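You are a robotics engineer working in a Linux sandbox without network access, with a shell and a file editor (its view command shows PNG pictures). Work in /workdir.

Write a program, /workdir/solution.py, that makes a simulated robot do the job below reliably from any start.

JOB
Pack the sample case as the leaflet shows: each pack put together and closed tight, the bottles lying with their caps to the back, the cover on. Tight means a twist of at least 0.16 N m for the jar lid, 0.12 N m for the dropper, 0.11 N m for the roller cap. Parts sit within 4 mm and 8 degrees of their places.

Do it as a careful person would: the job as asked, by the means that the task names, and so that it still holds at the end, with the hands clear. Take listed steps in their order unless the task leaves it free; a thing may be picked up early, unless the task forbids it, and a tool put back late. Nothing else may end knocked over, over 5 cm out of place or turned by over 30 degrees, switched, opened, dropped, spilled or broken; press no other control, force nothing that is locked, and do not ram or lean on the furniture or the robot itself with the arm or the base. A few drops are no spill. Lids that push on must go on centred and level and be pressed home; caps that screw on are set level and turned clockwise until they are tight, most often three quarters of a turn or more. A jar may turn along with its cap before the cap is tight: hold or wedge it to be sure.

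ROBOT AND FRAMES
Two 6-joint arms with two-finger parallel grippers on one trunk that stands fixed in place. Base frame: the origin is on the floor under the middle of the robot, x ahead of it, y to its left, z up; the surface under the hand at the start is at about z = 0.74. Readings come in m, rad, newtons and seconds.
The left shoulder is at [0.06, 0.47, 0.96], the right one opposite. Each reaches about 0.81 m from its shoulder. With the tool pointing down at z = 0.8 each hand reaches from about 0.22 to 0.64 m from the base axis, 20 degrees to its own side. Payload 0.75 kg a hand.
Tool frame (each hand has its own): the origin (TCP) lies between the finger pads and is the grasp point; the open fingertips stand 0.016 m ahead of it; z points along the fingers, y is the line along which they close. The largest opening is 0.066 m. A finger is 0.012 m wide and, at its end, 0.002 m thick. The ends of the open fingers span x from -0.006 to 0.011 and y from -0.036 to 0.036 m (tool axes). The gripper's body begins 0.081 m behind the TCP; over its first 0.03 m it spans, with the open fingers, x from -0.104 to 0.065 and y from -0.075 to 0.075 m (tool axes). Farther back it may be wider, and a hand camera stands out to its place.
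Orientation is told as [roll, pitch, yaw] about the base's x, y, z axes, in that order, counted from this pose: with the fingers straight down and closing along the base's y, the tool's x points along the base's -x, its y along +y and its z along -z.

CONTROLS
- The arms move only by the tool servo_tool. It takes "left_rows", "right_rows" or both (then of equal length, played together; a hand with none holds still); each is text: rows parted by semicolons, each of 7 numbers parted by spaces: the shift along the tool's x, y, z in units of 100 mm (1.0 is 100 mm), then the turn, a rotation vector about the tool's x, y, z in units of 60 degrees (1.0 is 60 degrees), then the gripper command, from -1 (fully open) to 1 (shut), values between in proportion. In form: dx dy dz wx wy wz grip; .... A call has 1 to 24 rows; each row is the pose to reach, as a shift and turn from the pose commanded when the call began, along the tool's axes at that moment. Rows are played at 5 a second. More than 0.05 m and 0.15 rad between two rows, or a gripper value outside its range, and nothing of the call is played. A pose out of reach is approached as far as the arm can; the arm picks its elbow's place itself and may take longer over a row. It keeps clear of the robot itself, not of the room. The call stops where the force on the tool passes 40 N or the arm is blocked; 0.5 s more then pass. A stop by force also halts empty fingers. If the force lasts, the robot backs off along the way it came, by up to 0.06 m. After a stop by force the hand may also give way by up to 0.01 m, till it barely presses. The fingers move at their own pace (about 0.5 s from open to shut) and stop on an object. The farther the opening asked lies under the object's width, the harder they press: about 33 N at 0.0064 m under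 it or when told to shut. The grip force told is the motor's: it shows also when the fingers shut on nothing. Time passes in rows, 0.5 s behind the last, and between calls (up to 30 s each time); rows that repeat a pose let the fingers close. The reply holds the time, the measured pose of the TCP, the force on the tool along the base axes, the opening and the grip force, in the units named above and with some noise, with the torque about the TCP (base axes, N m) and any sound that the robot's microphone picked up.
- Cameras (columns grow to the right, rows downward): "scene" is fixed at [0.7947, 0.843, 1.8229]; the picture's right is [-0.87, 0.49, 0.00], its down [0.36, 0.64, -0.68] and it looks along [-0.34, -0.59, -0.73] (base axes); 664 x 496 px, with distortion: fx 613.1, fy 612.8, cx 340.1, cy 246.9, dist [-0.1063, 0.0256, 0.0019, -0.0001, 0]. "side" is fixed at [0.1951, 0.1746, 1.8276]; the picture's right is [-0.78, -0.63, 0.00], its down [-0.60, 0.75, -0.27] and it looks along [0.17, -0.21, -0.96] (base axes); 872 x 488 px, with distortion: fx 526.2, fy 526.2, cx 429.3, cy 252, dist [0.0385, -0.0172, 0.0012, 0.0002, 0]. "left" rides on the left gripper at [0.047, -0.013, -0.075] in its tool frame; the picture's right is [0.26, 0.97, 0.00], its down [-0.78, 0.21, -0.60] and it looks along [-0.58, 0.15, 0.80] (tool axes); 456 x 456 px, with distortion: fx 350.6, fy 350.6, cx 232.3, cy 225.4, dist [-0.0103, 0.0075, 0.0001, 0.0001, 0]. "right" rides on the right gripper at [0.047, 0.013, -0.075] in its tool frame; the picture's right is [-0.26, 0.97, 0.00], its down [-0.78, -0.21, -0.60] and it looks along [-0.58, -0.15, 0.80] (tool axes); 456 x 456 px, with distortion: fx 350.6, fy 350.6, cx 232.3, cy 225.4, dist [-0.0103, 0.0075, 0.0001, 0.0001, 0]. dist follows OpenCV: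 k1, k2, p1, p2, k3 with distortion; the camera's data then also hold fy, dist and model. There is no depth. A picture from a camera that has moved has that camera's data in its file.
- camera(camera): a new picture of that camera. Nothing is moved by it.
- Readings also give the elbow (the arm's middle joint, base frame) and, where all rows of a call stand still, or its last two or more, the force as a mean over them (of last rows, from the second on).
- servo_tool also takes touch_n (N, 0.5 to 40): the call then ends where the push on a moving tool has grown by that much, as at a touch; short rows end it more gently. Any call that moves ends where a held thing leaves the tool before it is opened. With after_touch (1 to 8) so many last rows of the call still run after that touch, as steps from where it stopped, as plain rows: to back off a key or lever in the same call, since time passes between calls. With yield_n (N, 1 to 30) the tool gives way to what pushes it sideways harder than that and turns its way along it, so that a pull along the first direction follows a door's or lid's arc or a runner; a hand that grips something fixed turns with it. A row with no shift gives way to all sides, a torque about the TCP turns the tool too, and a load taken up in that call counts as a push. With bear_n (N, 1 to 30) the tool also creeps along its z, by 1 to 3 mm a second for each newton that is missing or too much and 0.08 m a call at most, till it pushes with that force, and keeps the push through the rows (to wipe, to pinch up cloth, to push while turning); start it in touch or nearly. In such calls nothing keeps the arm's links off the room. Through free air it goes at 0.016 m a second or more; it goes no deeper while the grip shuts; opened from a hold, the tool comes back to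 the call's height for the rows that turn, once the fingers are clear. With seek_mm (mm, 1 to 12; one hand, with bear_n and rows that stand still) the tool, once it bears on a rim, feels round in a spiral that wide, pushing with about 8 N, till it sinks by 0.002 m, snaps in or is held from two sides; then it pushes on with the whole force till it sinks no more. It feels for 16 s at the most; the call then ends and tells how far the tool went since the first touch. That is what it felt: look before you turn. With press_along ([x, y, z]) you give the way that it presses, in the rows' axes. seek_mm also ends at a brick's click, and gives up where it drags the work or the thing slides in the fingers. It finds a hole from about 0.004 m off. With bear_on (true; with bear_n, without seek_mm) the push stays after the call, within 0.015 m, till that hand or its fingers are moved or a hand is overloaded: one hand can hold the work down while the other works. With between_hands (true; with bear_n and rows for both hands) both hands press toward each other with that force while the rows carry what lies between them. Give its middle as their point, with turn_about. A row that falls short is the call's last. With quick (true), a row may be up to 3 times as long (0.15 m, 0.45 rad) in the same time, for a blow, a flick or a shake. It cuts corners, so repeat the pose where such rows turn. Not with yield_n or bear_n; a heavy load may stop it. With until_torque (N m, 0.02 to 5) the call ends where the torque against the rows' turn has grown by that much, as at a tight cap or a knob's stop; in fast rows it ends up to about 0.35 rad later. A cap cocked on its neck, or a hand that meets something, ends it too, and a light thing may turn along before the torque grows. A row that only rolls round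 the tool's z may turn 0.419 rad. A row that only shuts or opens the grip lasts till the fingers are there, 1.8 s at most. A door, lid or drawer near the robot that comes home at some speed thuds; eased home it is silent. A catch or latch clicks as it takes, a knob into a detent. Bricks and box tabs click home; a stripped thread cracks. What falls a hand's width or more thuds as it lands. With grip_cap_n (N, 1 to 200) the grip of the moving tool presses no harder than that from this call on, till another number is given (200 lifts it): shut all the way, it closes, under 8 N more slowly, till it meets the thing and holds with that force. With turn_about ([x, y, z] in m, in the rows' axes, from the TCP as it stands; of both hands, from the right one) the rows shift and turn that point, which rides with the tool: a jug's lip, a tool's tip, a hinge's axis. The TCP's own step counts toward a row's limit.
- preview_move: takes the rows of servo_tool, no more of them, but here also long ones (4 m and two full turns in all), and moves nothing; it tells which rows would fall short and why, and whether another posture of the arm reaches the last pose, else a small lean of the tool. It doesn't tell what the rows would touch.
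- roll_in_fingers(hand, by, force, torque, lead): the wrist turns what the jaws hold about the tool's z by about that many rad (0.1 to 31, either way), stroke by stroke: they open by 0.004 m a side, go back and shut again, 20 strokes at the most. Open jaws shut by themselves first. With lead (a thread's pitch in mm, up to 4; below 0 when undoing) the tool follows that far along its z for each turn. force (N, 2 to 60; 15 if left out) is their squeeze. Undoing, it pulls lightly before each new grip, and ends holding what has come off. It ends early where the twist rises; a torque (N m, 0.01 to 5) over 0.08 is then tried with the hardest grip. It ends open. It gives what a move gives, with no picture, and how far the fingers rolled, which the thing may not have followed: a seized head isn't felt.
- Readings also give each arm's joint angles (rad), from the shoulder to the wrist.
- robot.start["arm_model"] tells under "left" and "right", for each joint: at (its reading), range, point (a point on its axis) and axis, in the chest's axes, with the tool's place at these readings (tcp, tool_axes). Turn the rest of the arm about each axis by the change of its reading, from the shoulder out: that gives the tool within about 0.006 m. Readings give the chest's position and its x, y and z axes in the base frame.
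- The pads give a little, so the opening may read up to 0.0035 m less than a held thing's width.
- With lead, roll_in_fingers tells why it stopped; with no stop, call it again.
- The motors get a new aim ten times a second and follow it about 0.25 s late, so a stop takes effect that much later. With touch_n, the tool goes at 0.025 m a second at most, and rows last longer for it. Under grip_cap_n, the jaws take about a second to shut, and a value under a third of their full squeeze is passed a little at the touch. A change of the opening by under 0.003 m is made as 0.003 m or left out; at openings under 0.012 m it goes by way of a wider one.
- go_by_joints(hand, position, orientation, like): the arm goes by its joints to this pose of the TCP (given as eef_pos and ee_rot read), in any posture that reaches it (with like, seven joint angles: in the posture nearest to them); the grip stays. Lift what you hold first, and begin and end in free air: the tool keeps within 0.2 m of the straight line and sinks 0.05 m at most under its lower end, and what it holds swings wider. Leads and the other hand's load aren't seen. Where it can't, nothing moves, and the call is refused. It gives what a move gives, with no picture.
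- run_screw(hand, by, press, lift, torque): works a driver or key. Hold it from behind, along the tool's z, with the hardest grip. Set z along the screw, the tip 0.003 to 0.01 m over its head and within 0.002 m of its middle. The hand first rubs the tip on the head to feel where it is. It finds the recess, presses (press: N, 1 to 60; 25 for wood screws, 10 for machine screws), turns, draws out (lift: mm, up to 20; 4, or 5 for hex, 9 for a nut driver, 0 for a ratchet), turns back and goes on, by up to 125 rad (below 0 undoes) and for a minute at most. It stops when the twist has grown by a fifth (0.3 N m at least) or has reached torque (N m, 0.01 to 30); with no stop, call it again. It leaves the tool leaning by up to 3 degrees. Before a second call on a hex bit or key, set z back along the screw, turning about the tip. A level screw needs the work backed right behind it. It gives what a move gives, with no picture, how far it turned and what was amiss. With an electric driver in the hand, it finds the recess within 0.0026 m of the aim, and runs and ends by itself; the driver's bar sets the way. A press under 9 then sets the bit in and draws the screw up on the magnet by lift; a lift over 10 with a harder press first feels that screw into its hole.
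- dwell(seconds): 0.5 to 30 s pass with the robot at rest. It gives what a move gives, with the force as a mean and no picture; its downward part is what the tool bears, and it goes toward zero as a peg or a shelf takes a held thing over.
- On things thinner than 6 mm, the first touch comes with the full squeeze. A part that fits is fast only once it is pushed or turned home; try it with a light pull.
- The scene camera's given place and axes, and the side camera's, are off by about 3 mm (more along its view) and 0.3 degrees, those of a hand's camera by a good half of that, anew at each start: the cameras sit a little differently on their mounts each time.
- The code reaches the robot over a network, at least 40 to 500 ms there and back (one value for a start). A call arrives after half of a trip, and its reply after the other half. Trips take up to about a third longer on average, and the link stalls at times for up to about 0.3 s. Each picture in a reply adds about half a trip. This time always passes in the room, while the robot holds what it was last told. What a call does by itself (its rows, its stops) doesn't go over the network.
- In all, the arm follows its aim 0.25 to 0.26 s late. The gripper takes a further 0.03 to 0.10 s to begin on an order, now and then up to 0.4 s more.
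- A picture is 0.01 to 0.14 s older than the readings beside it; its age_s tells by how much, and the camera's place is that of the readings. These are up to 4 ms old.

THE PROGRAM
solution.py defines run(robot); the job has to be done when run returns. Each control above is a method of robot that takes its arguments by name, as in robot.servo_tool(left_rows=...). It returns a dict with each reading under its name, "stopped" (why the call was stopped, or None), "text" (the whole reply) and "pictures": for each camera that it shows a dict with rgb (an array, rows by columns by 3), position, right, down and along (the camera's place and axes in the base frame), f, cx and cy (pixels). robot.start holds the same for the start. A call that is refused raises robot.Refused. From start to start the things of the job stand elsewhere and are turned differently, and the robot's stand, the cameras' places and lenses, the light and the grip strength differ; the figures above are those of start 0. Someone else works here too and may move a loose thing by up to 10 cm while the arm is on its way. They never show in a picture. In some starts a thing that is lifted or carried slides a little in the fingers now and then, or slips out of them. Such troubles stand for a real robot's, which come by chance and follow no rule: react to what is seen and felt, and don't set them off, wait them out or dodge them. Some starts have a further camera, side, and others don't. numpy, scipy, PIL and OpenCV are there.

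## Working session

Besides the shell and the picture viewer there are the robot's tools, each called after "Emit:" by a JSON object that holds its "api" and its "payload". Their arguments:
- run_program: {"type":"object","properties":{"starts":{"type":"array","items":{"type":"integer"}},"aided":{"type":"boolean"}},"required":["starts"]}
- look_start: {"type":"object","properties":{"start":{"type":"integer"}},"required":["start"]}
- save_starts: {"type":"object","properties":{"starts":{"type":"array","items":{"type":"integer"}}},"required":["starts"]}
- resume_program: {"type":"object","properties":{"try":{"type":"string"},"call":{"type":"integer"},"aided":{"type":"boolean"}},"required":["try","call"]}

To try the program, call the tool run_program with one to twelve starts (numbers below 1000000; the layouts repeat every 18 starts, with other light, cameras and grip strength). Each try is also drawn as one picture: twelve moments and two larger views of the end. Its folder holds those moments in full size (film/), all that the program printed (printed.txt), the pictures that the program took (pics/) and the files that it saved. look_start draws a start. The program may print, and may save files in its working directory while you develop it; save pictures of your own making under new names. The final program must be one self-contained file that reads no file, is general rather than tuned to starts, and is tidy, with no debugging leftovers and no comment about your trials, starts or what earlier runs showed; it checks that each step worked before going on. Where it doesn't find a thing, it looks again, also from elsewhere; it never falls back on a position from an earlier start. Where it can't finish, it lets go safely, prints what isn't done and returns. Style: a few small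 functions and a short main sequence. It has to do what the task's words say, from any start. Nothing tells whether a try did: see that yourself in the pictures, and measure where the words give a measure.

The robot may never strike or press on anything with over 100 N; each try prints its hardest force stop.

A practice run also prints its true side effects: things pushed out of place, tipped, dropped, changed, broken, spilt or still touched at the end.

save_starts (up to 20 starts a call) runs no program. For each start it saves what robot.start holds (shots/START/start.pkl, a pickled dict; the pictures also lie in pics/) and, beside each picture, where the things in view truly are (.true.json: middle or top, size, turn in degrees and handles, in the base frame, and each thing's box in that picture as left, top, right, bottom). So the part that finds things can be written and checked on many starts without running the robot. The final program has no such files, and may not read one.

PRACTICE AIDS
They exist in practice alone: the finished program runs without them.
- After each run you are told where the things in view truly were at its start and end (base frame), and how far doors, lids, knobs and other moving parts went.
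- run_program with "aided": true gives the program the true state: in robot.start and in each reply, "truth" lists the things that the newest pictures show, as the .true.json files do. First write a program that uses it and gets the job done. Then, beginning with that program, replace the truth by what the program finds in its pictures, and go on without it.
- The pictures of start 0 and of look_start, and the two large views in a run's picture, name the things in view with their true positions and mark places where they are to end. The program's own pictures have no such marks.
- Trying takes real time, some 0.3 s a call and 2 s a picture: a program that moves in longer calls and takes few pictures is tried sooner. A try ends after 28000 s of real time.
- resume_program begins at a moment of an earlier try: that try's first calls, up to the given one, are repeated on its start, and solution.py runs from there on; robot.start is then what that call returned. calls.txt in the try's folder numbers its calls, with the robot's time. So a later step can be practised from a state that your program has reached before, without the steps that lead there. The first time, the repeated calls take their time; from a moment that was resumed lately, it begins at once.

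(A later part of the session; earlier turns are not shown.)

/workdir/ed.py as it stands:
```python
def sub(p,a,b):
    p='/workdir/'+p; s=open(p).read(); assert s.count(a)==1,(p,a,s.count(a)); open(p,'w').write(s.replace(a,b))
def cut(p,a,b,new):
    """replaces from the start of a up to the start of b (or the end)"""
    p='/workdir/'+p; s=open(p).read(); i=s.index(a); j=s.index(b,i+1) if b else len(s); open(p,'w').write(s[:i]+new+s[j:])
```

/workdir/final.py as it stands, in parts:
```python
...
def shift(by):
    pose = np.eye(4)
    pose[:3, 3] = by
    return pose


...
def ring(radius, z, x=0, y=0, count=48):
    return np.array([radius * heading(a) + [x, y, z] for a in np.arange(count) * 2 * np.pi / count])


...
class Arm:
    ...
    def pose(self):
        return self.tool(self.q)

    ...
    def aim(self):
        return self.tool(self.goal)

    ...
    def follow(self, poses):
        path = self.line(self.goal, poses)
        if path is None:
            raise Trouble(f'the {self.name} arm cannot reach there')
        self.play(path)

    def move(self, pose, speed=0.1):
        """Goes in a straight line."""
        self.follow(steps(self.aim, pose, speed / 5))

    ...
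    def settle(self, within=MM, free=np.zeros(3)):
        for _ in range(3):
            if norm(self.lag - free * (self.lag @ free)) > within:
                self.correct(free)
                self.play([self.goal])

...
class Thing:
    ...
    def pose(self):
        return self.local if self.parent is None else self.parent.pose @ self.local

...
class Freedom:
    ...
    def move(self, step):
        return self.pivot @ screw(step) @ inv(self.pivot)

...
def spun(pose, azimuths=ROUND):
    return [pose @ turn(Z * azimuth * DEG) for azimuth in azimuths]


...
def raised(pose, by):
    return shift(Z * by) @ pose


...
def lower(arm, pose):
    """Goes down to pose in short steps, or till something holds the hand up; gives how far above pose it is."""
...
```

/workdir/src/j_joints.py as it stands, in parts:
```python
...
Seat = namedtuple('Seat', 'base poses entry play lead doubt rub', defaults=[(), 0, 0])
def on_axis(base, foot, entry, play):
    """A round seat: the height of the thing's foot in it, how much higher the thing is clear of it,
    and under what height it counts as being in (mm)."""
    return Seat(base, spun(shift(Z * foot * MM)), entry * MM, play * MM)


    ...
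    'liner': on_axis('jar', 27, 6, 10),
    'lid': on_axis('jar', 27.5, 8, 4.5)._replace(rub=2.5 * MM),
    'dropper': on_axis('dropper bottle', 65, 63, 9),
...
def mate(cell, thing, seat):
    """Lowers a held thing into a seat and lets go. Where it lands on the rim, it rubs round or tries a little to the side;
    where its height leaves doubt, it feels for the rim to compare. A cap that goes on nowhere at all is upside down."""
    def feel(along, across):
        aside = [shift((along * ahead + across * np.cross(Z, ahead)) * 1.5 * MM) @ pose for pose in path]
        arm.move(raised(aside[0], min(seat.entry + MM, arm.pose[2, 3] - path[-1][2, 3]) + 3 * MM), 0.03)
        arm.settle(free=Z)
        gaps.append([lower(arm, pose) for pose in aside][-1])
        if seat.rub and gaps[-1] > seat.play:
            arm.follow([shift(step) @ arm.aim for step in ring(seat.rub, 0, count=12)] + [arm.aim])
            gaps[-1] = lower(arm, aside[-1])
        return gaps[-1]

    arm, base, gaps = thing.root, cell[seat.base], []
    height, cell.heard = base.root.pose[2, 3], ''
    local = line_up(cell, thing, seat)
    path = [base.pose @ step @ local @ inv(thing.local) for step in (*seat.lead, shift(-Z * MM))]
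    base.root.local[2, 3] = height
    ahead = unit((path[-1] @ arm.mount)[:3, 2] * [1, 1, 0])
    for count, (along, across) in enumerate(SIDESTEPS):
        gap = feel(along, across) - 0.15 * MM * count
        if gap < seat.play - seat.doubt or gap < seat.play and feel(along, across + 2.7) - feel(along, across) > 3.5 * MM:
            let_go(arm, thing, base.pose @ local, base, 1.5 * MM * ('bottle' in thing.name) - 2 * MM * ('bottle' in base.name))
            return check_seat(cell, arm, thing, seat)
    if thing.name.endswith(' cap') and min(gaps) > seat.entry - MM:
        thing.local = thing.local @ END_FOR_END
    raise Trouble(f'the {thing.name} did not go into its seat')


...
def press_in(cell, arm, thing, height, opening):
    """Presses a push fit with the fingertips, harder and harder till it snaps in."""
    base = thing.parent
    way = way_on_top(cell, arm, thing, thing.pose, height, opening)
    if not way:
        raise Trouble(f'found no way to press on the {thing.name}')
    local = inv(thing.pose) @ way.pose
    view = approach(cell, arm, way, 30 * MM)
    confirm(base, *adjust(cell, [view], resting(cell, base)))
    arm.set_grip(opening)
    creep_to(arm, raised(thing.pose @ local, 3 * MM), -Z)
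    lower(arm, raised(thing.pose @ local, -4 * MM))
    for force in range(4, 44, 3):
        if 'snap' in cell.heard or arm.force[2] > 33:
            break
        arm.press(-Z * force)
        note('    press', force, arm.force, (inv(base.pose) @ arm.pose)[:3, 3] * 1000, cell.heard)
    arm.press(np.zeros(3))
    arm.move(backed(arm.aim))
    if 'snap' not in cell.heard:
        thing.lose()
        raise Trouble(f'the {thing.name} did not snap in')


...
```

```bash
cd /workdir; awk '/^\[82[0-9]/,/^\[1000/' runs/058_start212/log.txt | grep -v "adjust" | cut -c1-140 | awk 'NR<8 || NR>27' | head -30; echo; grep -n "press\|TROUBLE\|true? roller bottle\|true? insert\|seated? ins" runs/058_start215/log.txt | cut -c1-150 | head -40
```

```text
[820 1537s cpu220]   held insert [4.14, 4.09, 4.81] 0.658 [0.9, 0.0, -3.4, 0.1, 4.9, 0.2]
[820 1537s cpu220]     true? insert d=[-3.6, 2.2, 2.4] tilt 5/2 roller bottle d=[-2.0, 0.2, 0.8] tilt 0/0
[823 1541s cpu220]     lowered [-0.3, -2.9, -6.4] [-2.65, -0.04, -6.42] tips 38.794 over 10.09
[826 1544s cpu220]     lowered [-0.6, -3.1, -6.5] [-3.09, 0.01, -6.53] tips 38.53 over 10.192
[831 1549s cpu220]     lowered [-0.9, 0.9, -2.6] [-1.76, -1.29, -6.27] tips 35.089 over 6.27
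[837 1556s cpu220]     lowered [-2.3, -1.5, -4.0] [-2.14, 1.13, -6.67] tips 35.924 over 6.673
[843 1562s cpu220]     lowered [-1.6, -0.4, -2.9] [-2.02, -0.63, -6.1] tips 35.195 over 6.102
[947 1672s cpu221]     lowered [-1.4, -1.2, -3.4] [-2.09, -1.85, -6.14] tips 35.031 over 6.144
[953 1678s cpu221]     lowered [-1.3, -0.9, -3.4] [-3.37, 0.27, -6.04] tips 35.092 over 6.038
[959 1684s cpu221]     lowered [0.2, -1.5, -3.4] [-2.67, -1.49, -6.38] tips 35.537 over 6.383
[963 1689s cpu221]     lowered [-0.6, -0.7, -3.3] [-1.23, -1.27, -5.95] tips 34.703 over 5.95
[963 1689s cpu221] TROUBLE the insert did not go into its seat
[966 1692s cpu221] == put_in_insert
[966 1692s cpu221] stand_ready roller bottle 1.916
[969 1695s cpu221]   held insert [4.58, 4.41, 4.13] 0.591 [-0.0, 0.2, 0.1, 0.1, -0.0, 0.3]
[969 1695s cpu221] TROUBLE the roller bottle is not where it was
[999 1741s cpu226] found roller bottle [5.35, 5.36] 5.425
[999 1741s cpu226]     true? roller bottle d=[-3.1, 1.2, -0.0] tilt 90/90 yaw -40/49
[999 1741s cpu226] == put_in_insert
[1003 1752s cpu227]   held insert [0.88, 2.51, 3.04] 0.485 [-3.8, 0.4, 3.8, -0.2, -6.3, -0.0]
[1007 1756s cpu227]     lowered [0.6, 0.4] [0.09, 0.64, -0.42] tips 2.088 over 0.418
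[1020 1776s cpu227] stand_ready roller bottle 0
[1020 1776s cpu227] relocate roller bottle 0.3 None
[1020 1776s cpu228] relocate roller bottle 0.3 None
[1020 1776s cpu228] relocate perfume bottle 1.75 [0.38, -0.42, 0.75]
[1020 1776s cpu228] grasp perfume bottle right 1.939 [0.28, 0.68, -0.35, 0.01, 1.27, -2.08]
[1024 1788s cpu228]     true? perfume bottle d=[-3.7, 2.1, 0.0] tilt 0/0
[1028 1793s cpu228]   closed on perfume bottle 39.0 [0.98, -0.05, 0.78]
[1031 1796s cpu228]   held perfume bottle [6.14, 6.06, 5.71] 0.483 [-0.3, -0.1, -0.2, -0.3, 0.4, -0.3]
[1035 1804s cpu229]   held perfume bottle [5.62, 5.52, 5.38] 0.457 [-1.3, -0.1, 0.2, -0.1, 0.0, 0.1]

193:[178 425s cpu71]     true? roller bottle d=[-9.8, 5.1, 0.8] tilt 0/0
477:[220 592s cpu143]     true? insert d=[-8.7, 9.7, 0.7] tilt 90/90 yaw -66/116
950:[817 1788s cpu246]     true? insert d=[-8.5, 9.0, 0.7] tilt 90/90 yaw -65/116
957:[842 1829s cpu246]     true? insert d=[-10.9, 7.7, -0.5] tilt 90/90 yaw -107/163
964:[858 1856s cpu247]     true? insert d=[-9.9, 5.5, 2.1] tilt 0/1 roller bottle d=[-9.9, 6.8, 0.9] tilt 0/0
985:[945 1968s cpu248]     true? insert d=[-7.3, 6.8, -2.7] tilt 0/21
986:[945 1968s cpu248] == press_home_insert
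990:[956 1987s cpu248]     press 4 [-3.5, -1.1, 2.0] [-3.7, -3.52, 79.68] 
991:[957 1988s cpu248]     press 7 [-4.7, -2.2, 2.5] [-5.14, -4.14, 73.78] 
992:[958 1990s cpu248]     press 10 [-9.4, -3.0, 1.7] [-7.37, -4.86, 68.15] 
993:[959 1991s cpu248]     press 13 [3.1, 1.0, 2.5] [-7.96, -5.05, 66.38] 
994:[960 1992s cpu248]     press 16 [-3.3, -0.3, 2.0] [-9.3, -5.57, 62.35] 
995:[961 1994s cpu248]     press 19 [1.0, 0.5, 2.7] [-10.34, -6.17, 58.98] 
996:[962 1995s cpu248]     press 22 [-0.3, 1.2, 3.3] [-13.51, -7.09, 53.61] 
997:[963 1996s cpu248]     press 25 [-11.0, -3.4, 2.1] [-15.65, -7.71, 47.52] 
998:[964 1998s cpu248]     press 28 [1.7, 0.4, 2.9] [-15.97, -8.15, 45.24] 
999:[965 1999s cpu248]     press 31 [-10.8, -3.0, 2.0] [-18.04, -9.16, 39.57] 
1000:[966 2000s cpu248]     press 34 [-0.2, 0.0, 3.6] [-18.63, -9.27, 37.56] 
1001:[967 2002s cpu248]     press 37 [-12.3, -4.7, 5.8] [-18.81, -9.51, 37.15] 
1002:[968 2003s cpu248]     press 40 [-11.0, -3.5, 8.0] [-18.89, -9.54, 36.99] 
1003:[969 2004s cpu248]     press 43 [-10.5, -4.4, 10.9] [-18.86, -9.63, 37.03] 
1004:[971 2008s cpu248] TROUBLE the insert did not snap in
1006:[979 2022s cpu248] TROUBLE the roller bottle is not where it was
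1032:[1009 2074s cpu253]     true? roller bottle d=[-11.0, 6.8, 0.1] tilt 90/90 yaw -150/-59
1040:[1015 2086s cpu254] seated? insert -0.006 2.494 True
1084:[1036 2121s cpu258]     true? insert d=[-11.6, 6.8, -0.3] tilt 90/90 yaw 95/-174
1096:[1044 2143s cpu259]     true? roller bottle d=[-10.9, 6.3, 0.1] tilt 90/90 yaw -150/-59
1104:[1069 2189s cpu261]     true? insert d=[-11.7, 6.5, -0.3] tilt 90/90 yaw 95/-174
1107:[1076 2199s cpu261] TROUBLE found no way to set the insert down
1120:[1104 2257s cpu264]     true? insert d=[-13.8, 9.7, -0.5] tilt 90/90 yaw -35/57
1127:[1121 2286s cpu265]     true? insert d=[-9.7, 7.1, 2.3] tilt 0/2 roller bottle d=[-10.8, 8.1, 1.0] tilt 0/0
1134:[1138 2308s cpu265]     true? insert d=[-9.7, 8.4, -0.0] tilt 0/0
1135:[1138 2308s cpu265] == press_home_insert
1139:[1151 2334s cpu265]     press 4 [2.7, 1.7, 13.3] [0.18, 0.75, 88.99] 
1141:[1152 2336s cpu265]     press 7 [2.6, 2.0, 17.1] [0.28, 1.04, 88.13] heard: snap
1171:[1208 2438s cpu271]     true? roller bottle d=[-9.1, 6.6, 0.5] tilt 0/0
1194:[1320 2650s cpu278]     true? roller bottle d=[-4.0, 5.2, 1.8] tilt 92/91 yaw -1/-91 case d=[-4.8, 6.4, 1.1] tilt 0/0
1218:[1347 2695s cpu281]     true? roller bottle d=[-1.6, 7.5, -0.0] tilt 90/90 yaw 0/-89
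1240:[1387 2766s cpu285] == press_home_perfume_cap
1244:[1397 2780s cpu285]     press 4 [0.1, -0.8, 14.0] [2.78, 1.54, 104.85] 
```

```bash
cd /workdir; python3 - <<'EOF'
from ed import *
sub('src/j_joints.py','''    """A round seat: the height of the thing's foot in it, how much higher the thing is clear of it,
    and under what height it counts as being in (mm)."""
    return Seat(base, spun(shift(Z * foot * MM)), entry * MM, play * MM)
''','''    """A round seat: the height of the thing's foot in it, how much higher the thing is clear of it,
    and under what height it counts as being in (mm)."""
    return Seat(base, spun(shift(Z * foot * MM)), entry * MM, play * MM, rub=2.5 * MM if base == 'jar' else 1.8 * MM)
''')
sub('src/j_joints.py',"on_axis('jar', 27.5, 8, 4.5)._replace(rub=2.5 * MM),","on_axis('jar', 27.5, 8, 4.5),")
cut('src/j_joints.py',"    def feel(along, across):","    arm, base, gaps = thing.root",'''    def feel(along, across, rub=seat.rub):
        aside = [shift((along * ahead + across * np.cross(Z, ahead)) * 1.5 * MM) @ pose for pose in path]
        clear = min(seat.entry + MM, arm.pose[2, 3] - path[-1][2, 3]) + 3 * MM + 1.5 * seat.doubt
        arm.move(raised(arm.aim, max(0, clear - arm.aim[2, 3] + path[-1][2, 3])), 0.04)
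        arm.move(raised(aside[0], clear), 0.03)
        arm.settle(free=Z)
        gaps.append([lower(arm, pose) for pose in aside][-1])
        if rub and gaps[-1] > seat.play - seat.doubt:
            arm.follow([shift(step) @ arm.aim for step in ring(rub, 0, count=12)] + [arm.aim])
            gaps[-1] = lower(arm, aside[-1])
        return gaps[-1]

''')
sub('src/j_joints.py',"feel(along, across + 2.7) - feel","feel(along, across + 2.7, 0) - feel")
sub('src/j_joints.py',"""        if 'snap' in cell.heard or arm.force[2] > 33:
""","""        if 'snap' in cell.heard or arm.force[2] > 33 or arm.pose[2, 3] < (thing.pose @ local)[2, 3] - 6 * MM:
""")
EOF
grep -h "press [0-9]" runs/05[568]*/log.txt | grep snap | sed 's/.*press //' | awk '{print $1, $7}' | tr -d ']' | sort -k2 -n | awk '{printf "%s:%s ", $1, $2}'; echo; grep -h -B1 "press [0-9].*snap" runs/05[568]*/log.txt | grep -c press
```

```text
13:86.46 13:86.52 13:87.17 4:87.17 7:87.52 10:87.57 4:87.62 10:87.63 10:87.64 13:87.66 4:87.72 10:87.76 16:87.76 10:87.87 7:87.97 4:87.98 10:88.03 7:88.08 13:88.11 7:88.13 13:88.44 10:88.49 4:88.53 10:88.58 4:88.79 4:88.81 4:89.13 4:89.62 7:89.81 4:90.71 19:102.54 16:103.06 10:103.2 16:103.27 16:103.28 10:103.48 10:103.53 10:103.66 7:103.66 7:103.68 10:103.69 13:103.71 13:103.8 7:103.8 10:103.86 10:103.94 10:104.01 4:104.05 7:104.07 19:104.14 4:104.17 7:104.18 4:104.19 13:104.26 7:104.47 4:104.92 7:105.04 10:105.14 4:105.3 4:105.5 
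60
```

```bash
cd /workdir; python3 - <<'EOF'
from ed import *
sub('src/j_joints.py',"""        arm.move(raised(arm.aim, max(0, clear - arm.aim[2, 3] + path[-1][2, 3])), 0.04)
""","""        if gaps:
            arm.move(raised(arm.aim, path[-1][2, 3] + clear - arm.aim[2, 3]), 0.04)
""")
EOF
python3 dry.py 2 > dry_a.txt 2>&1 & cd /workdir; python3 dry.py 14 > dry_b.txt 2>&1; wait; cat dry_a.txt dry_b.txt | sed 's/reloc.*low/low/' | cut -c1-200; python3 build.py; cp loader.py solution.py
```

```text
2 0 OK calls 651 cpu 41 low [] meet 5 []
14 0 OK calls 541 cpu 23 low [] meet 5 []
used once: ['__getitem__']
2299 lines; over 130: 0 longest 130
```

```bash
cd /workdir; ls; cat solution.py | head -30; ls runs | tail
```

```text
__pycache__
bench.py
bheld.py
build.py
cal005.pkl
casefits.pkl
collect1.py
crops.py
data.py
devrob.py
devvis.py
dig.py
dims.py
dry.py
dry.txt
dry_a.txt
dry_b.txt
ed.py
exp.py
exp_cap.py
exp_jar.py
exp_whole.py
expbase.py
final.py
fitkin.py
fitpack.py
fuzz.py
fz0.txt
fz1.txt
fzv18.txt
fzv524.txt
harness.py
kin.py
last.sh
lib_dev.py
lk.py
loader.py
logs
looks.py
lv.py
mates.py
mon.sh
off.py
overs.py
p1.py
pics
plot.py
pv.py
rect.py
runs
seg.sh
sfm.py
sh.py
shots
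solution.py
src
src_ctx10
src_ctx11
src_ctx12
src_ctx13
src_ctx7
src_ctx8
src_ctx9
start0
t1.py
t10.py
t11.py
t12.py
t13.py
t14.py
t15.py
t16.py
t17.py
t18.py
t19.py
t2.py
t20.py
t21.py
t22.py
t23.py
t24.py
t25.py
t26.py
t27.py
t28.py
t29.py
t3.py
t30.py
t31.py
t32.py
t33.py
t34.py
t4.py
t5.py
t6.py
t7.py
t8.py
t9.py
tcal.py
tcol.pkl
tcol.py
tcol2.pkl
tcol2.py
tcol3.py
tcol4.py
tcover.py
tcover2.py
tends.py
tfaint.py
tfam.py
tfind.py
tflip.py
tglow.py
theld.py
tins.py
trev.pkl
trev.py
tseat.py
tseat2.py
tseat3.py
tseat4.py
tseat5.py
tseat6.py
tseat7.py
tslant.py
tslant2.py
tspot.py
tway.py
view
which.txt
import sys; sys.path.insert(0,'/workdir')
import harness
def run(robot):
    g=dict(harness.sol.__dict__,H=harness); [exec(compile(open(f'/workdir/{f}.py').read(),f'/workdir/{f}.py','exec'),g) for f in ('expbase','exp')]
    try: g['go'](harness.begin(robot))
    except Exception:
        import traceback; harness.crash()
058_start212
058_start213
058_start214
058_start215
058_start216
058_start217
058_start218
058_start219
058_start220
058_start221
```

Emit:
{"api": "run_program", "payload": {"starts": [222,223,224,225,226,230,231,233,236,237,238], "aided": true}}

```text
start 222: the program ran to its end; ended at 1971 s after 1006 calls; force stops 0; side effects: none; picture: runs/059_start222/film.png
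truly, at the start (base frame, m): cream jar middle [0.379, 0.449, 0.766], turned 50.0 degrees; inner cup middle [0.409, 0.349, 0.764], turned 12.0 degrees; jar liner middle [0.366, 0.238, 0.754], turned -62.0 degrees; dropper bottle middle [0.474, -0.387, 0.788], turned 159.0 degrees; roller bottle middle [0.579, -0.236, 0.781], turned -135.0 degrees; perfume bottle middle [0.516, -0.331, 0.791], turned -42.0 degrees; powder compact middle [0.386, 0.115, 0.759], turned 152.0 degrees; case cover middle [0.557, 0.31, 0.787], turned -90.0 degrees; jar lid middle [0.417, 0.021, 0.758], turned 177.0 degrees; dropper middle [0.587, -0.18, 0.809], turned -90.0 degrees; roller insert middle [0.354, -0.275, 0.757], turned -130.0 degrees; roller cap middle [0.391, -0.12, 0.76], turned -24.0 degrees; perfume cap middle [0.549, -0.408, 0.763], turned 95.0 degrees; kitting board middle [0.502, 0.02, 0.745], turned -90.0 degrees; sample case middle [0.547, 0.02, 0.763], turned -90.0 degrees; dropper hanger middle [0.587, -0.18, 0.782], turned -90.0 degrees
truly, at the end (base frame, m): cream jar middle [0.379, 0.449, 0.766], turned 50.0 degrees; inner cup middle [0.409, 0.349, 0.764], turned 12.0 degrees; jar liner middle [0.366, 0.238, 0.754], turned -62.0 degrees; dropper bottle middle [0.474, -0.387, 0.788], turned 159.0 degrees; roller bottle middle [0.579, -0.236, 0.781], turned -135.0 degrees; perfume bottle middle [0.516, -0.331, 0.791], turned -42.0 degrees; powder compact middle [0.386, 0.115, 0.759], turned 152.0 degrees; case cover middle [0.557, 0.31, 0.787], turned -90.0 degrees; jar lid middle [0.417, 0.021, 0.758], turned 177.0 degrees; dropper middle [0.587, -0.18, 0.809], turned -90.0 degrees; roller insert middle [0.354, -0.275, 0.757], turned -130.0 degrees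; roller cap middle [0.391, -0.12, 0.76], turned -24.0 degrees; perfume cap middle [0.549, -0.408, 0.763], turned 95.0 degrees
Setback: cannot find the insert.
Setback: cannot find the insert.
Setback: cannot find the insert.
Setback: cannot find the insert.
Setback: cannot find the insert.
Setback: cannot find the insert.
Setback: cannot find the insert.
Stopped: cannot find the insert. Not done: put_in (jar), put_in (cup), put_in (liner), put_in (lid), screw_tight (lid), put_in (dropper), screw_tight (dropper), put_in (dropper bottle), put_in (insert), press_home (insert), put_in (roller cap), screw_tight (roller cap), put_in (roller bottle), put_in (perfume cap), press_home (perfume cap), put_in (perfume bottle), put_in (compact), put_in (cover)

start 223: the program ran to its end; ended at 2663 s after 1358 calls; force stops 0; side effects: none; picture: runs/059_start223/film.png
truly, at the start (base frame, m): cream jar middle [0.363, 0.4, 0.766], turned 170.0 degrees; inner cup middle [0.37, 0.288, 0.764], turned -104.0 degrees; jar liner middle [0.319, 0.042, 0.754], turned -170.0 degrees; dropper bottle middle [0.343, -0.531, 0.756], turned -177.0 degrees; roller bottle middle [0.519, -0.382, 0.781], turned -131.0 degrees; perfume bottle middle [0.5, -0.451, 0.791], turned 108.0 degrees; powder compact middle [0.396, -0.352, 0.759], turned 47.0 degrees; case cover middle [0.507, 0.26, 0.787], turned -90.0 degrees; jar lid middle [0.363, -0.108, 0.758], turned -10.0 degrees; dropper middle [0.537, -0.23, 0.809], turned -90.0 degrees; roller insert middle [0.429, -0.199, 0.757], turned -128.0 degrees; roller cap middle [0.406, -0.428, 0.76], turned 96.0 degrees; perfume cap middle [0.462, -0.349, 0.763], turned -74.0 degrees; kitting board middle [0.452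, -0.03, 0.745], turned -90.0 degrees; sample case middle [0.497, -0.03, 0.763], turned -90.0 degrees; dropper hanger middle [0.537, -0.23, 0.782], turned -90.0 degrees
truly, at the end (base frame, m): cream jar middle [0.53, 0.055, 0.778], turned 164.0 degrees; inner cup middle [0.53, 0.055, 0.781], turned -126.0 degrees; jar liner middle [0.53, 0.055, 0.793], turned -4.0 degrees; dropper bottle middle [0.482, -0.01, 0.778], turned 90.0 degrees; roller bottle middle [0.488, -0.057, 0.777], turned 90.0 degrees; perfume bottle middle [0.495, -0.112, 0.776], turned 90.0 degrees; powder compact middle [0.459, 0.054, 0.776], turned 0.0 degrees; case cover middle [0.496, -0.028, 0.793], turned -90.0 degrees; jar lid middle [0.53, 0.055, 0.793], turned 29.0 degrees; dropper middle [0.501, -0.009, 0.778], turned -90.0 degrees; roller insert middle [0.522, -0.057, 0.777], turned -89.0 degrees; roller cap middle [0.523, -0.057, 0.777], turned 91.0 degrees; perfume cap middle [0.527, -0.112, 0.776], turned 90.0 degrees; dropper hanger middle [0.537, -0.23, 0.782], turned -90.0 degrees

start 224: the program ran to its end; ended at 2365 s after 1280 calls; force stops 0; side effects: none; picture: runs/059_start224/film.png
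truly, at the start (base frame, m): cream jar middle [0.348, 0.396, 0.766], turned 55.0 degrees; inner cup middle [0.344, 0.299, 0.764], turned 87.0 degrees; jar liner middle [0.362, 0.192, 0.754], turned -90.0 degrees; dropper bottle middle [0.377, -0.347, 0.788], turned -91.0 degrees; roller bottle middle [0.421, -0.355, 0.781], turned -147.0 degrees; perfume bottle middle [0.56, -0.368, 0.791], turned -138.0 degrees; powder compact middle [0.361, -0.034, 0.759], turned -109.0 degrees; case cover middle [0.486, 0.295, 0.787], turned -87.0 degrees; jar lid middle [0.328, -0.117, 0.758], turned -40.0 degrees; dropper middle [0.537, -0.23, 0.809], turned -90.0 degrees; roller insert middle [0.379, -0.458, 0.757], turned 92.0 degrees; roller cap middle [0.549, -0.428, 0.76], turned 54.0 degrees; perfume cap middle [0.331, -0.384, 0.763], turned 105.0 degrees; kitting board middle [0.452, -0.03, 0.745], turned -90.0 degrees; sample case middle [0.497, -0.03, 0.763], turned -90.0 degrees; dropper hanger middle [0.537, -0.23, 0.782], turned -90.0 degrees
truly, at the end (base frame, m): cream jar middle [0.526, 0.049, 0.778], turned -21.0 degrees; inner cup middle [0.527, 0.049, 0.781], turned 2.0 degrees; jar liner middle [0.527, 0.049, 0.793], turned -157.0 degrees; dropper bottle middle [0.478, -0.017, 0.778], turned 90.0 degrees; roller bottle middle [0.485, -0.064, 0.777], turned -90.0 degrees; perfume bottle middle [0.491, -0.119, 0.776], turned -90.0 degrees; powder compact middle [0.455, 0.049, 0.776], turned -180.0 degrees; case cover middle [0.493, -0.035, 0.793], turned -90.0 degrees; jar lid middle [0.526, 0.049, 0.793], turned -67.0 degrees; dropper middle [0.497, -0.017, 0.778], turned -90.0 degrees; roller insert middle [0.518, -0.064, 0.777], turned 91.0 degrees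; roller cap middle [0.519, -0.064, 0.777], turned -89.0 degrees; perfume cap middle [0.523, -0.119, 0.776], turned 90.0 degrees; dropper hanger middle [0.537, -0.23, 0.782], turned -90.0 degrees

start 225: the program ran to its end; ended at 2665 s after 1625 calls; force stops 0; side effects: none; picture: runs/059_start225/film.png
truly, at the start (base frame, m): cream jar middle [0.297, 0.413, 0.766], turned -32.0 degrees; inner cup middle [0.513, 0.192, 0.764], turned 48.0 degrees; jar liner middle [0.289, 0.138, 0.754], turned -60.0 degrees; dropper bottle middle [0.392, -0.149, 0.788], turned 37.0 degrees; roller bottle middle [0.264, -0.253, 0.781], turned 116.0 degrees; perfume bottle middle [0.311, -0.074, 0.791], turned 41.0 degrees; powder compact middle [0.287, -0.409, 0.759], turned -12.0 degrees; case cover middle [0.455, 0.382, 0.787], turned 88.0 degrees; jar lid middle [0.297, 0.037, 0.758], turned 128.0 degrees; dropper middle [0.487, -0.18, 0.809], turned -90.0 degrees; roller insert middle [0.515, -0.368, 0.757], turned 38.0 degrees; roller cap middle [0.344, -0.417, 0.76], turned 4.0 degrees; perfume cap middle [0.453, -0.401, 0.763], turned 29.0 degrees; sample case middle [0.447, 0.02, 0.763], turned -90.0 degrees; kitting board middle [0.402, 0.02, 0.745], turned -90.0 degrees; dropper hanger middle [0.487, -0.18, 0.782], turned -90.0 degrees
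truly, at the end (base frame, m): cream jar middle [0.479, 0.1, 0.778], turned -54.0 degrees; inner cup middle [0.479, 0.101, 0.781], turned -162.0 degrees; jar liner middle [0.479, 0.101, 0.793], turned -165.0 degrees; dropper bottle middle [0.43, 0.035, 0.779], turned 90.0 degrees; roller bottle middle [0.437, -0.013, 0.777], turned -90.0 degrees; perfume bottle middle [0.442, -0.067, 0.776], turned -90.0 degrees; powder compact middle [0.406, 0.1, 0.776], turned 0.0 degrees; case cover middle [0.444, 0.016, 0.793], turned -90.0 degrees; jar lid middle [0.479, 0.1, 0.793], turned 123.0 degrees; dropper middle [0.45, 0.035, 0.779], turned 90.0 degrees; roller insert middle [0.47, -0.013, 0.777], turned 90.0 degrees; roller cap middle [0.471, -0.013, 0.777], turned -90.0 degrees; perfume cap middle [0.475, -0.067, 0.776], turned 90.0 degrees; dropper hanger middle [0.487, -0.18, 0.782], turned -90.0 degrees
Setback: the dropper bottle is not where it was.
Setback: found no place to stand the dropper bottle.
Setback: the dropper bottle is not where it was.
Setback: the roller bottle does not seem to be in its seat.

start 226: the program ran to its end; ended at 2331 s after 1291 calls; force stops 0; side effects: none; picture: runs/059_start226/film.png
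truly, at the start (base frame, m): cream jar middle [0.383, 0.384, 0.766], turned 155.0 degrees; inner cup middle [0.412, 0.272, 0.764], turned -90.0 degrees; jar liner middle [0.398, 0.16, 0.754], turned -24.0 degrees; dropper bottle middle [0.454, -0.524, 0.756], turned -179.0 degrees; roller bottle middle [0.597, -0.293, 0.781], turned 3.0 degrees; perfume bottle middle [0.397, -0.14, 0.791], turned -151.0 degrees; powder compact middle [0.391, -0.059, 0.759], turned -41.0 degrees; case cover middle [0.557, 0.26, 0.787], turned -90.0 degrees; jar lid middle [0.385, 0.076, 0.758], turned -32.0 degrees; dropper middle [0.587, -0.23, 0.809], turned -90.0 degrees; roller insert middle [0.386, -0.457, 0.757], turned -79.0 degrees; roller cap middle [0.469, -0.348, 0.76], turned 123.0 degrees; perfume cap middle [0.553, -0.499, 0.751], turned -179.0 degrees; kitting board middle [0.502, -0.03, 0.745], turned -90.0 degrees; dropper hanger middle [0.587, -0.23, 0.782], turned -90.0 degrees; sample case middle [0.547, -0.03, 0.763], turned -90.0 degrees
truly, at the end (base frame, m): cream jar middle [0.578, 0.053, 0.778], turned -69.0 degrees; inner cup middle [0.579, 0.053, 0.781], turned -111.0 degrees; jar liner middle [0.579, 0.053, 0.793], turned -92.0 degrees; dropper bottle middle [0.53, -0.014, 0.778], turned 91.0 degrees; roller bottle middle [0.537, -0.063, 0.777], turned -89.0 degrees; perfume bottle middle [0.544, -0.115, 0.776], turned 90.0 degrees; powder compact middle [0.506, 0.052, 0.776], turned 0.0 degrees; case cover middle [0.545, -0.032, 0.793], turned -89.0 degrees; jar lid middle [0.578, 0.053, 0.793], turned 39.0 degrees; dropper middle [0.55, -0.014, 0.778], turned 91.0 degrees; roller cap middle [0.571, -0.062, 0.777], turned 0.0 degrees; perfume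 cap middle [0.576, -0.115, 0.776], turned 90.0 degrees

start 230: the program ran to its end; ended at 2145 s after 1232 calls; force stops 0; side effects: none; picture: runs/059_start230/film.png
truly, at the start (base frame, m): cream jar middle [0.363, 0.418, 0.764], turned 67.0 degrees; inner cup middle [0.357, 0.222, 0.764], turned 26.0 degrees; jar liner middle [0.417, -0.065, 0.754], turned -31.0 degrees; dropper bottle middle [0.582, -0.423, 0.788], turned -11.0 degrees; roller bottle middle [0.463, -0.35, 0.781], turned 12.0 degrees; perfume bottle middle [0.553, -0.325, 0.791], turned 44.0 degrees; powder compact middle [0.416, 0.018, 0.759], turned -70.0 degrees; case cover middle [0.557, 0.26, 0.787], turned -90.0 degrees; jar lid middle [0.407, 0.11, 0.758], turned -90.0 degrees; dropper middle [0.587, -0.23, 0.809], turned -90.0 degrees; roller insert middle [0.52, -0.467, 0.757], turned -67.0 degrees; roller cap middle [0.389, -0.14, 0.76], turned -7.0 degrees; perfume cap middle [0.4, -0.499, 0.752], turned -1.0 degrees; kitting board middle [0.502, -0.03, 0.745], turned -90.0 degrees; sample case middle [0.547, -0.03, 0.763], turned -90.0 degrees; dropper hanger middle [0.587, -0.23, 0.782], turned -90.0 degrees
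truly, at the end (base frame, m): cream jar middle [0.578, 0.055, 0.778], turned -5.0 degrees; inner cup middle [0.579, 0.055, 0.781], turned 150.0 degrees; jar liner middle [0.579, 0.055, 0.793], turned 37.0 degrees; dropper bottle middle [0.53, -0.011, 0.779], turned 91.0 degrees; roller bottle middle [0.537, -0.058, 0.777], turned -89.0 degrees; perfume bottle middle [0.544, -0.113, 0.776], turned 91.0 degrees; powder compact middle [0.506, 0.054, 0.776], turned 2.0 degrees; case cover middle [0.545, -0.029, 0.793], turned -89.0 degrees; jar lid middle [0.578, 0.055, 0.793], turned -168.0 degrees; dropper middle [0.55, -0.011, 0.779], turned -89.0 degrees; roller insert middle [0.57, -0.057, 0.777], turned -88.0 degrees; roller cap middle [0.571, -0.057, 0.777], turned 92.0 degrees; perfume cap middle [0.577, -0.113, 0.776], turned 91.0 degrees

start 231: the program ran to its end; ended at 2238 s after 1306 calls; force stops 0; side effects: none; picture: runs/059_start231/film.png
truly, at the start (base frame, m): cream jar middle [0.348, 0.349, 0.766], turned -173.0 degrees; inner cup middle [0.387, 0.272, 0.764], turned 177.0 degrees; jar liner middle [0.309, 0.167, 0.754], turned 63.0 degrees; dropper bottle middle [0.476, -0.225, 0.788], turned -3.0 degrees; roller bottle middle [0.43, -0.218, 0.781], turned -65.0 degrees; perfume bottle middle [0.299, -0.29, 0.791], turned -91.0 degrees; powder compact middle [0.577, -0.36, 0.759], turned -96.0 degrees; case cover middle [0.507, 0.26, 0.787], turned -90.0 degrees; jar lid middle [0.352, 0.058, 0.758], turned 79.0 degrees; dropper middle [0.537, -0.23, 0.809], turned -90.0 degrees; roller insert middle [0.485, -0.5, 0.748], turned 37.0 degrees; roller cap middle [0.471, -0.276, 0.76], turned -86.0 degrees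; perfume cap middle [0.316, -0.38, 0.763], turned -53.0 degrees; dropper hanger middle [0.537, -0.23, 0.782], turned -90.0 degrees; kitting board middle [0.452, -0.03, 0.745], turned -90.0 degrees; sample case middle [0.497, -0.03, 0.763], turned -90.0 degrees
truly, at the end (base frame, m): cream jar middle [0.532, 0.049, 0.778], turned 89.0 degrees; inner cup middle [0.532, 0.049, 0.781], turned 130.0 degrees; jar liner middle [0.532, 0.05, 0.793], turned -34.0 degrees; dropper bottle middle [0.483, -0.018, 0.779], turned -90.0 degrees; roller bottle middle [0.489, -0.066, 0.777], turned -89.0 degrees; perfume bottle middle [0.496, -0.119, 0.776], turned 91.0 degrees; powder compact middle [0.459, 0.048, 0.776], turned -90.0 degrees; case cover middle [0.498, -0.036, 0.793], turned -90.0 degrees; jar lid middle [0.532, 0.049, 0.793], turned 74.0 degrees; dropper middle [0.502, -0.018, 0.779], turned 90.0 degrees; roller cap middle [0.523, -0.065, 0.777], turned -89.0 degrees; perfume cap middle [0.529, -0.118, 0.776], turned 91.0 degrees; dropper hanger middle [0.537, -0.23, 0.782], turned -90.0 degrees
Setback: the roller cap is not where it was.

start 233: the program ran to its end; ended at 2460 s after 1341 calls; force stops 0; side effects: none; picture: runs/059_start233/film.png
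truly, at the start (base frame, m): cream jar middle [0.383, 0.446, 0.766], turned 160.0 degrees; inner cup middle [0.424, 0.318, 0.764], turned -45.0 degrees; jar liner middle [0.417, -0.068, 0.754], turned -4.0 degrees; dropper bottle middle [0.4, -0.002, 0.788], turned -38.0 degrees; roller bottle middle [0.597, -0.282, 0.781], turned -104.0 degrees; perfume bottle middle [0.432, -0.265, 0.791], turned 100.0 degrees; powder compact middle [0.404, 0.066, 0.759], turned -16.0 degrees; case cover middle [0.557, 0.31, 0.787], turned -90.0 degrees; jar lid middle [0.37, 0.182, 0.758], turned 126.0 degrees; dropper middle [0.587, -0.18, 0.809], turned -90.0 degrees; roller insert middle [0.397, -0.209, 0.757], turned 116.0 degrees; roller cap middle [0.516, -0.207, 0.76], turned -39.0 degrees; perfume cap middle [0.36, -0.074, 0.763], turned -52.0 degrees; kitting board middle [0.502, 0.02, 0.745], turned -90.0 degrees; sample case middle [0.547, 0.02, 0.763], turned -90.0 degrees; dropper hanger middle [0.587, -0.18, 0.782], turned -90.0 degrees
truly, at the end (base frame, m): cream jar middle [0.578, 0.103, 0.778], turned -75.0 degrees; inner cup middle [0.579, 0.103, 0.781], turned -51.0 degrees; jar liner middle [0.579, 0.103, 0.793], turned 57.0 degrees; dropper bottle middle [0.531, 0.035, 0.779], turned 91.0 degrees; roller bottle middle [0.538, -0.012, 0.777], turned -89.0 degrees; perfume bottle middle [0.545, -0.064, 0.776], turned 91.0 degrees; powder compact middle [0.506, 0.102, 0.776], turned 1.0 degrees; case cover middle [0.545, 0.018, 0.793], turned -89.0 degrees; jar lid middle [0.578, 0.103, 0.793], turned 10.0 degrees; dropper middle [0.55, 0.035, 0.779], turned -89.0 degrees; roller insert middle [0.571, -0.011, 0.777], turned -89.0 degrees; roller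 cap middle [0.572, -0.011, 0.777], turned 91.0 degrees; perfume cap middle [0.577, -0.064, 0.776], turned -89.0 degrees

start 236: the program ran to its end; ended at 2399 s after 1359 calls; force stops 0; side effects: none; picture: runs/059_start236/film.png
truly, at the start (base frame, m): cream jar middle [0.343, 0.441, 0.766], turned 61.0 degrees; inner cup middle [0.306, 0.34, 0.764], turned 89.0 degrees; jar liner middle [0.314, 0.247, 0.754], turned -156.0 degrees; dropper bottle middle [0.31, 0.111, 0.788], turned -94.0 degrees; roller bottle middle [0.547, -0.301, 0.781], turned 158.0 degrees; perfume bottle middle [0.313, -0.29, 0.791], turned 10.0 degrees; powder compact middle [0.354, -0.376, 0.759], turned -154.0 degrees; case cover middle [0.507, 0.31, 0.787], turned -90.0 degrees; jar lid middle [0.345, 0.034, 0.758], turned 88.0 degrees; dropper middle [0.537, -0.18, 0.809], turned -90.0 degrees; roller insert middle [0.563, -0.35, 0.757], turned 24.0 degrees; roller cap middle [0.56, -0.262, 0.76], turned 128.0 degrees; perfume cap middle [0.442, -0.31, 0.763], turned 61.0 degrees; kitting board middle [0.452, 0.02, 0.745], turned -90.0 degrees; dropper hanger middle [0.537, -0.18, 0.782], turned -90.0 degrees; sample case middle [0.497, 0.02, 0.763], turned -90.0 degrees
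truly, at the end (base frame, m): cream jar middle [0.529, 0.102, 0.778], turned -84.0 degrees; inner cup middle [0.53, 0.102, 0.781], turned 33.0 degrees; jar liner middle [0.53, 0.103, 0.793], turned -12.0 degrees; dropper bottle middle [0.48, 0.036, 0.779], turned 91.0 degrees; roller bottle middle [0.487, -0.011, 0.777], turned 91.0 degrees; perfume bottle middle [0.494, -0.065, 0.776], turned 91.0 degrees; powder compact middle [0.456, 0.102, 0.776], turned -180.0 degrees; case cover middle [0.496, 0.018, 0.793], turned 91.0 degrees; jar lid middle [0.529, 0.102, 0.793], turned 51.0 degrees; dropper middle [0.5, 0.036, 0.779], turned 91.0 degrees; roller insert middle [0.521, -0.011, 0.777], turned -89.0 degrees; roller cap middle [0.522, -0.011, 0.777], turned 91.0 degrees; perfume cap middle [0.526, -0.065, 0.776], turned -89.0 degrees; dropper hanger middle [0.537, -0.18, 0.782], turned -90.0 degrees
Setback: the cup is not where it was.
Setback: found no way to set the roller cap down.

start 237: the program ran to its end; ended at 2313 s after 1347 calls; force stops 0; side effects: none; picture: runs/059_start237/film.png
truly, at the start (base frame, m): cream jar middle [0.373, 0.456, 0.766], turned 72.0 degrees; inner cup middle [0.316, 0.32, 0.764], turned -117.0 degrees; jar liner middle [0.362, 0.242, 0.754], turned -90.0 degrees; dropper bottle middle [0.396, -0.22, 0.788], turned -113.0 degrees; roller bottle middle [0.549, -0.358, 0.781], turned 69.0 degrees; perfume bottle middle [0.329, -0.065, 0.791], turned 6.0 degrees; powder compact middle [0.379, -0.341, 0.759], turned 10.0 degrees; case cover middle [0.56, 0.394, 0.787], turned 74.0 degrees; jar lid middle [0.342, 0.109, 0.758], turned -85.0 degrees; dropper middle [0.537, -0.18, 0.809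], turned -90.0 degrees; roller insert middle [0.358, 0.013, 0.757], turned -37.0 degrees; roller cap middle [0.335, -0.21, 0.76], turned -115.0 degrees; perfume cap middle [0.452, -0.385, 0.763], turned -23.0 degrees; dropper hanger middle [0.537, -0.18, 0.782], turned -90.0 degrees; kitting board middle [0.452, 0.02, 0.745], turned -90.0 degrees; sample case middle [0.497, 0.02, 0.763], turned -90.0 degrees
truly, at the end (base frame, m): cream jar middle [0.528, 0.103, 0.778], turned 166.0 degrees; inner cup middle [0.528, 0.102, 0.781], turned 54.0 degrees; jar liner middle [0.528, 0.102, 0.793], turned 106.0 degrees; dropper bottle middle [0.48, 0.035, 0.779], turned 91.0 degrees; roller bottle middle [0.487, -0.01, 0.777], turned 91.0 degrees; perfume bottle middle [0.495, -0.065, 0.776], turned -90.0 degrees; powder compact middle [0.456, 0.102, 0.776], turned -89.0 degrees; case cover middle [0.495, 0.017, 0.793], turned 91.0 degrees; jar lid middle [0.528, 0.103, 0.793], turned -45.0 degrees; dropper middle [0.5, 0.035, 0.779], turned 91.0 degrees; roller insert middle [0.521, -0.01, 0.777], turned -90.0 degrees; roller cap middle [0.521, -0.01, 0.777], turned 90.0 degrees; perfume cap middle [0.528, -0.064, 0.776], turned 91.0 degrees; dropper hanger middle [0.537, -0.18, 0.782], turned -90.0 degrees
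Setback: the perfume cap is not where it was.
Setback: the perfume bottle slipped out of the right hand.

start 238: the program ran to its end; ended at 1750 s after 992 calls; force stops 0; side effects: none; picture: runs/059_start238/film.png
truly, at the start (base frame, m): cream jar middle [0.388, 0.393, 0.766], turned 148.0 degrees; inner cup middle [0.362, 0.12, 0.764], turned 73.0 degrees; jar liner middle [0.441, 0.465, 0.752], turned 93.0 degrees; dropper bottle middle [0.35, -0.093, 0.788], turned -27.0 degrees; roller bottle middle [0.509, -0.187, 0.781], turned 54.0 degrees; perfume bottle middle [0.369, -0.264, 0.791], turned 145.0 degrees; powder compact middle [0.49, -0.327, 0.759], turned 110.0 degrees; case cover middle [0.557, 0.31, 0.787], turned -90.0 degrees; jar lid middle [0.409, 0.009, 0.758], turned 23.0 degrees; dropper middle [0.587, -0.18, 0.809], turned -90.0 degrees; roller insert middle [0.549, -0.389, 0.757], turned -165.0 degrees; roller cap middle [0.362, -0.348, 0.76], turned 46.0 degrees; perfume cap middle [0.45, -0.225, 0.763], turned -45.0 degrees; kitting board middle [0.502, 0.02, 0.745], turned -90.0 degrees; sample case middle [0.547, 0.02, 0.763], turned -90.0 degrees; dropper hanger middle [0.587, -0.18, 0.782], turned -90.0 degrees
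truly, at the end (base frame, m): cream jar middle [0.388, 0.393, 0.766], turned 148.0 degrees; inner cup middle [0.362, 0.12, 0.764], turned 73.0 degrees; jar liner middle [0.441, 0.465, 0.752], turned 93.0 degrees; dropper bottle middle [0.35, -0.093, 0.788], turned -27.0 degrees; roller bottle middle [0.509, -0.187, 0.781], turned 54.0 degrees; perfume bottle middle [0.369, -0.264, 0.791], turned 145.0 degrees; powder compact middle [0.49, -0.327, 0.759], turned 110.0 degrees; case cover middle [0.557, 0.31, 0.787], turned -90.0 degrees; jar lid middle [0.409, 0.009, 0.758], turned 23.0 degrees; dropper middle [0.587, -0.18, 0.809], turned -90.0 degrees; roller insert middle [0.549, -0.389, 0.757], turned -165.0 degrees; roller cap middle [0.362, -0.348, 0.76], turned 46.0 degrees; perfume cap middle [0.45, -0.225, 0.763], turned -45.0 degrees
Setback: cannot find the insert.
Setback: cannot find the insert.
Setback: cannot find the insert.
Setback: cannot find the insert.
Setback: cannot find the insert.
Setback: cannot find the insert.
Setback: cannot find the insert.
Stopped: cannot find the insert. Not done: put_in (jar), put_in (cup), put_in (liner), put_in (lid), screw_tight (lid), put_in (dropper), screw_tight (dropper), put_in (dropper bottle), put_in (insert), press_home (insert), put_in (roller cap), screw_tight (roller cap), put_in (roller bottle), put_in (perfume cap), press_home (perfume cap), put_in (perfume bottle), put_in (compact), put_in (cover)
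```

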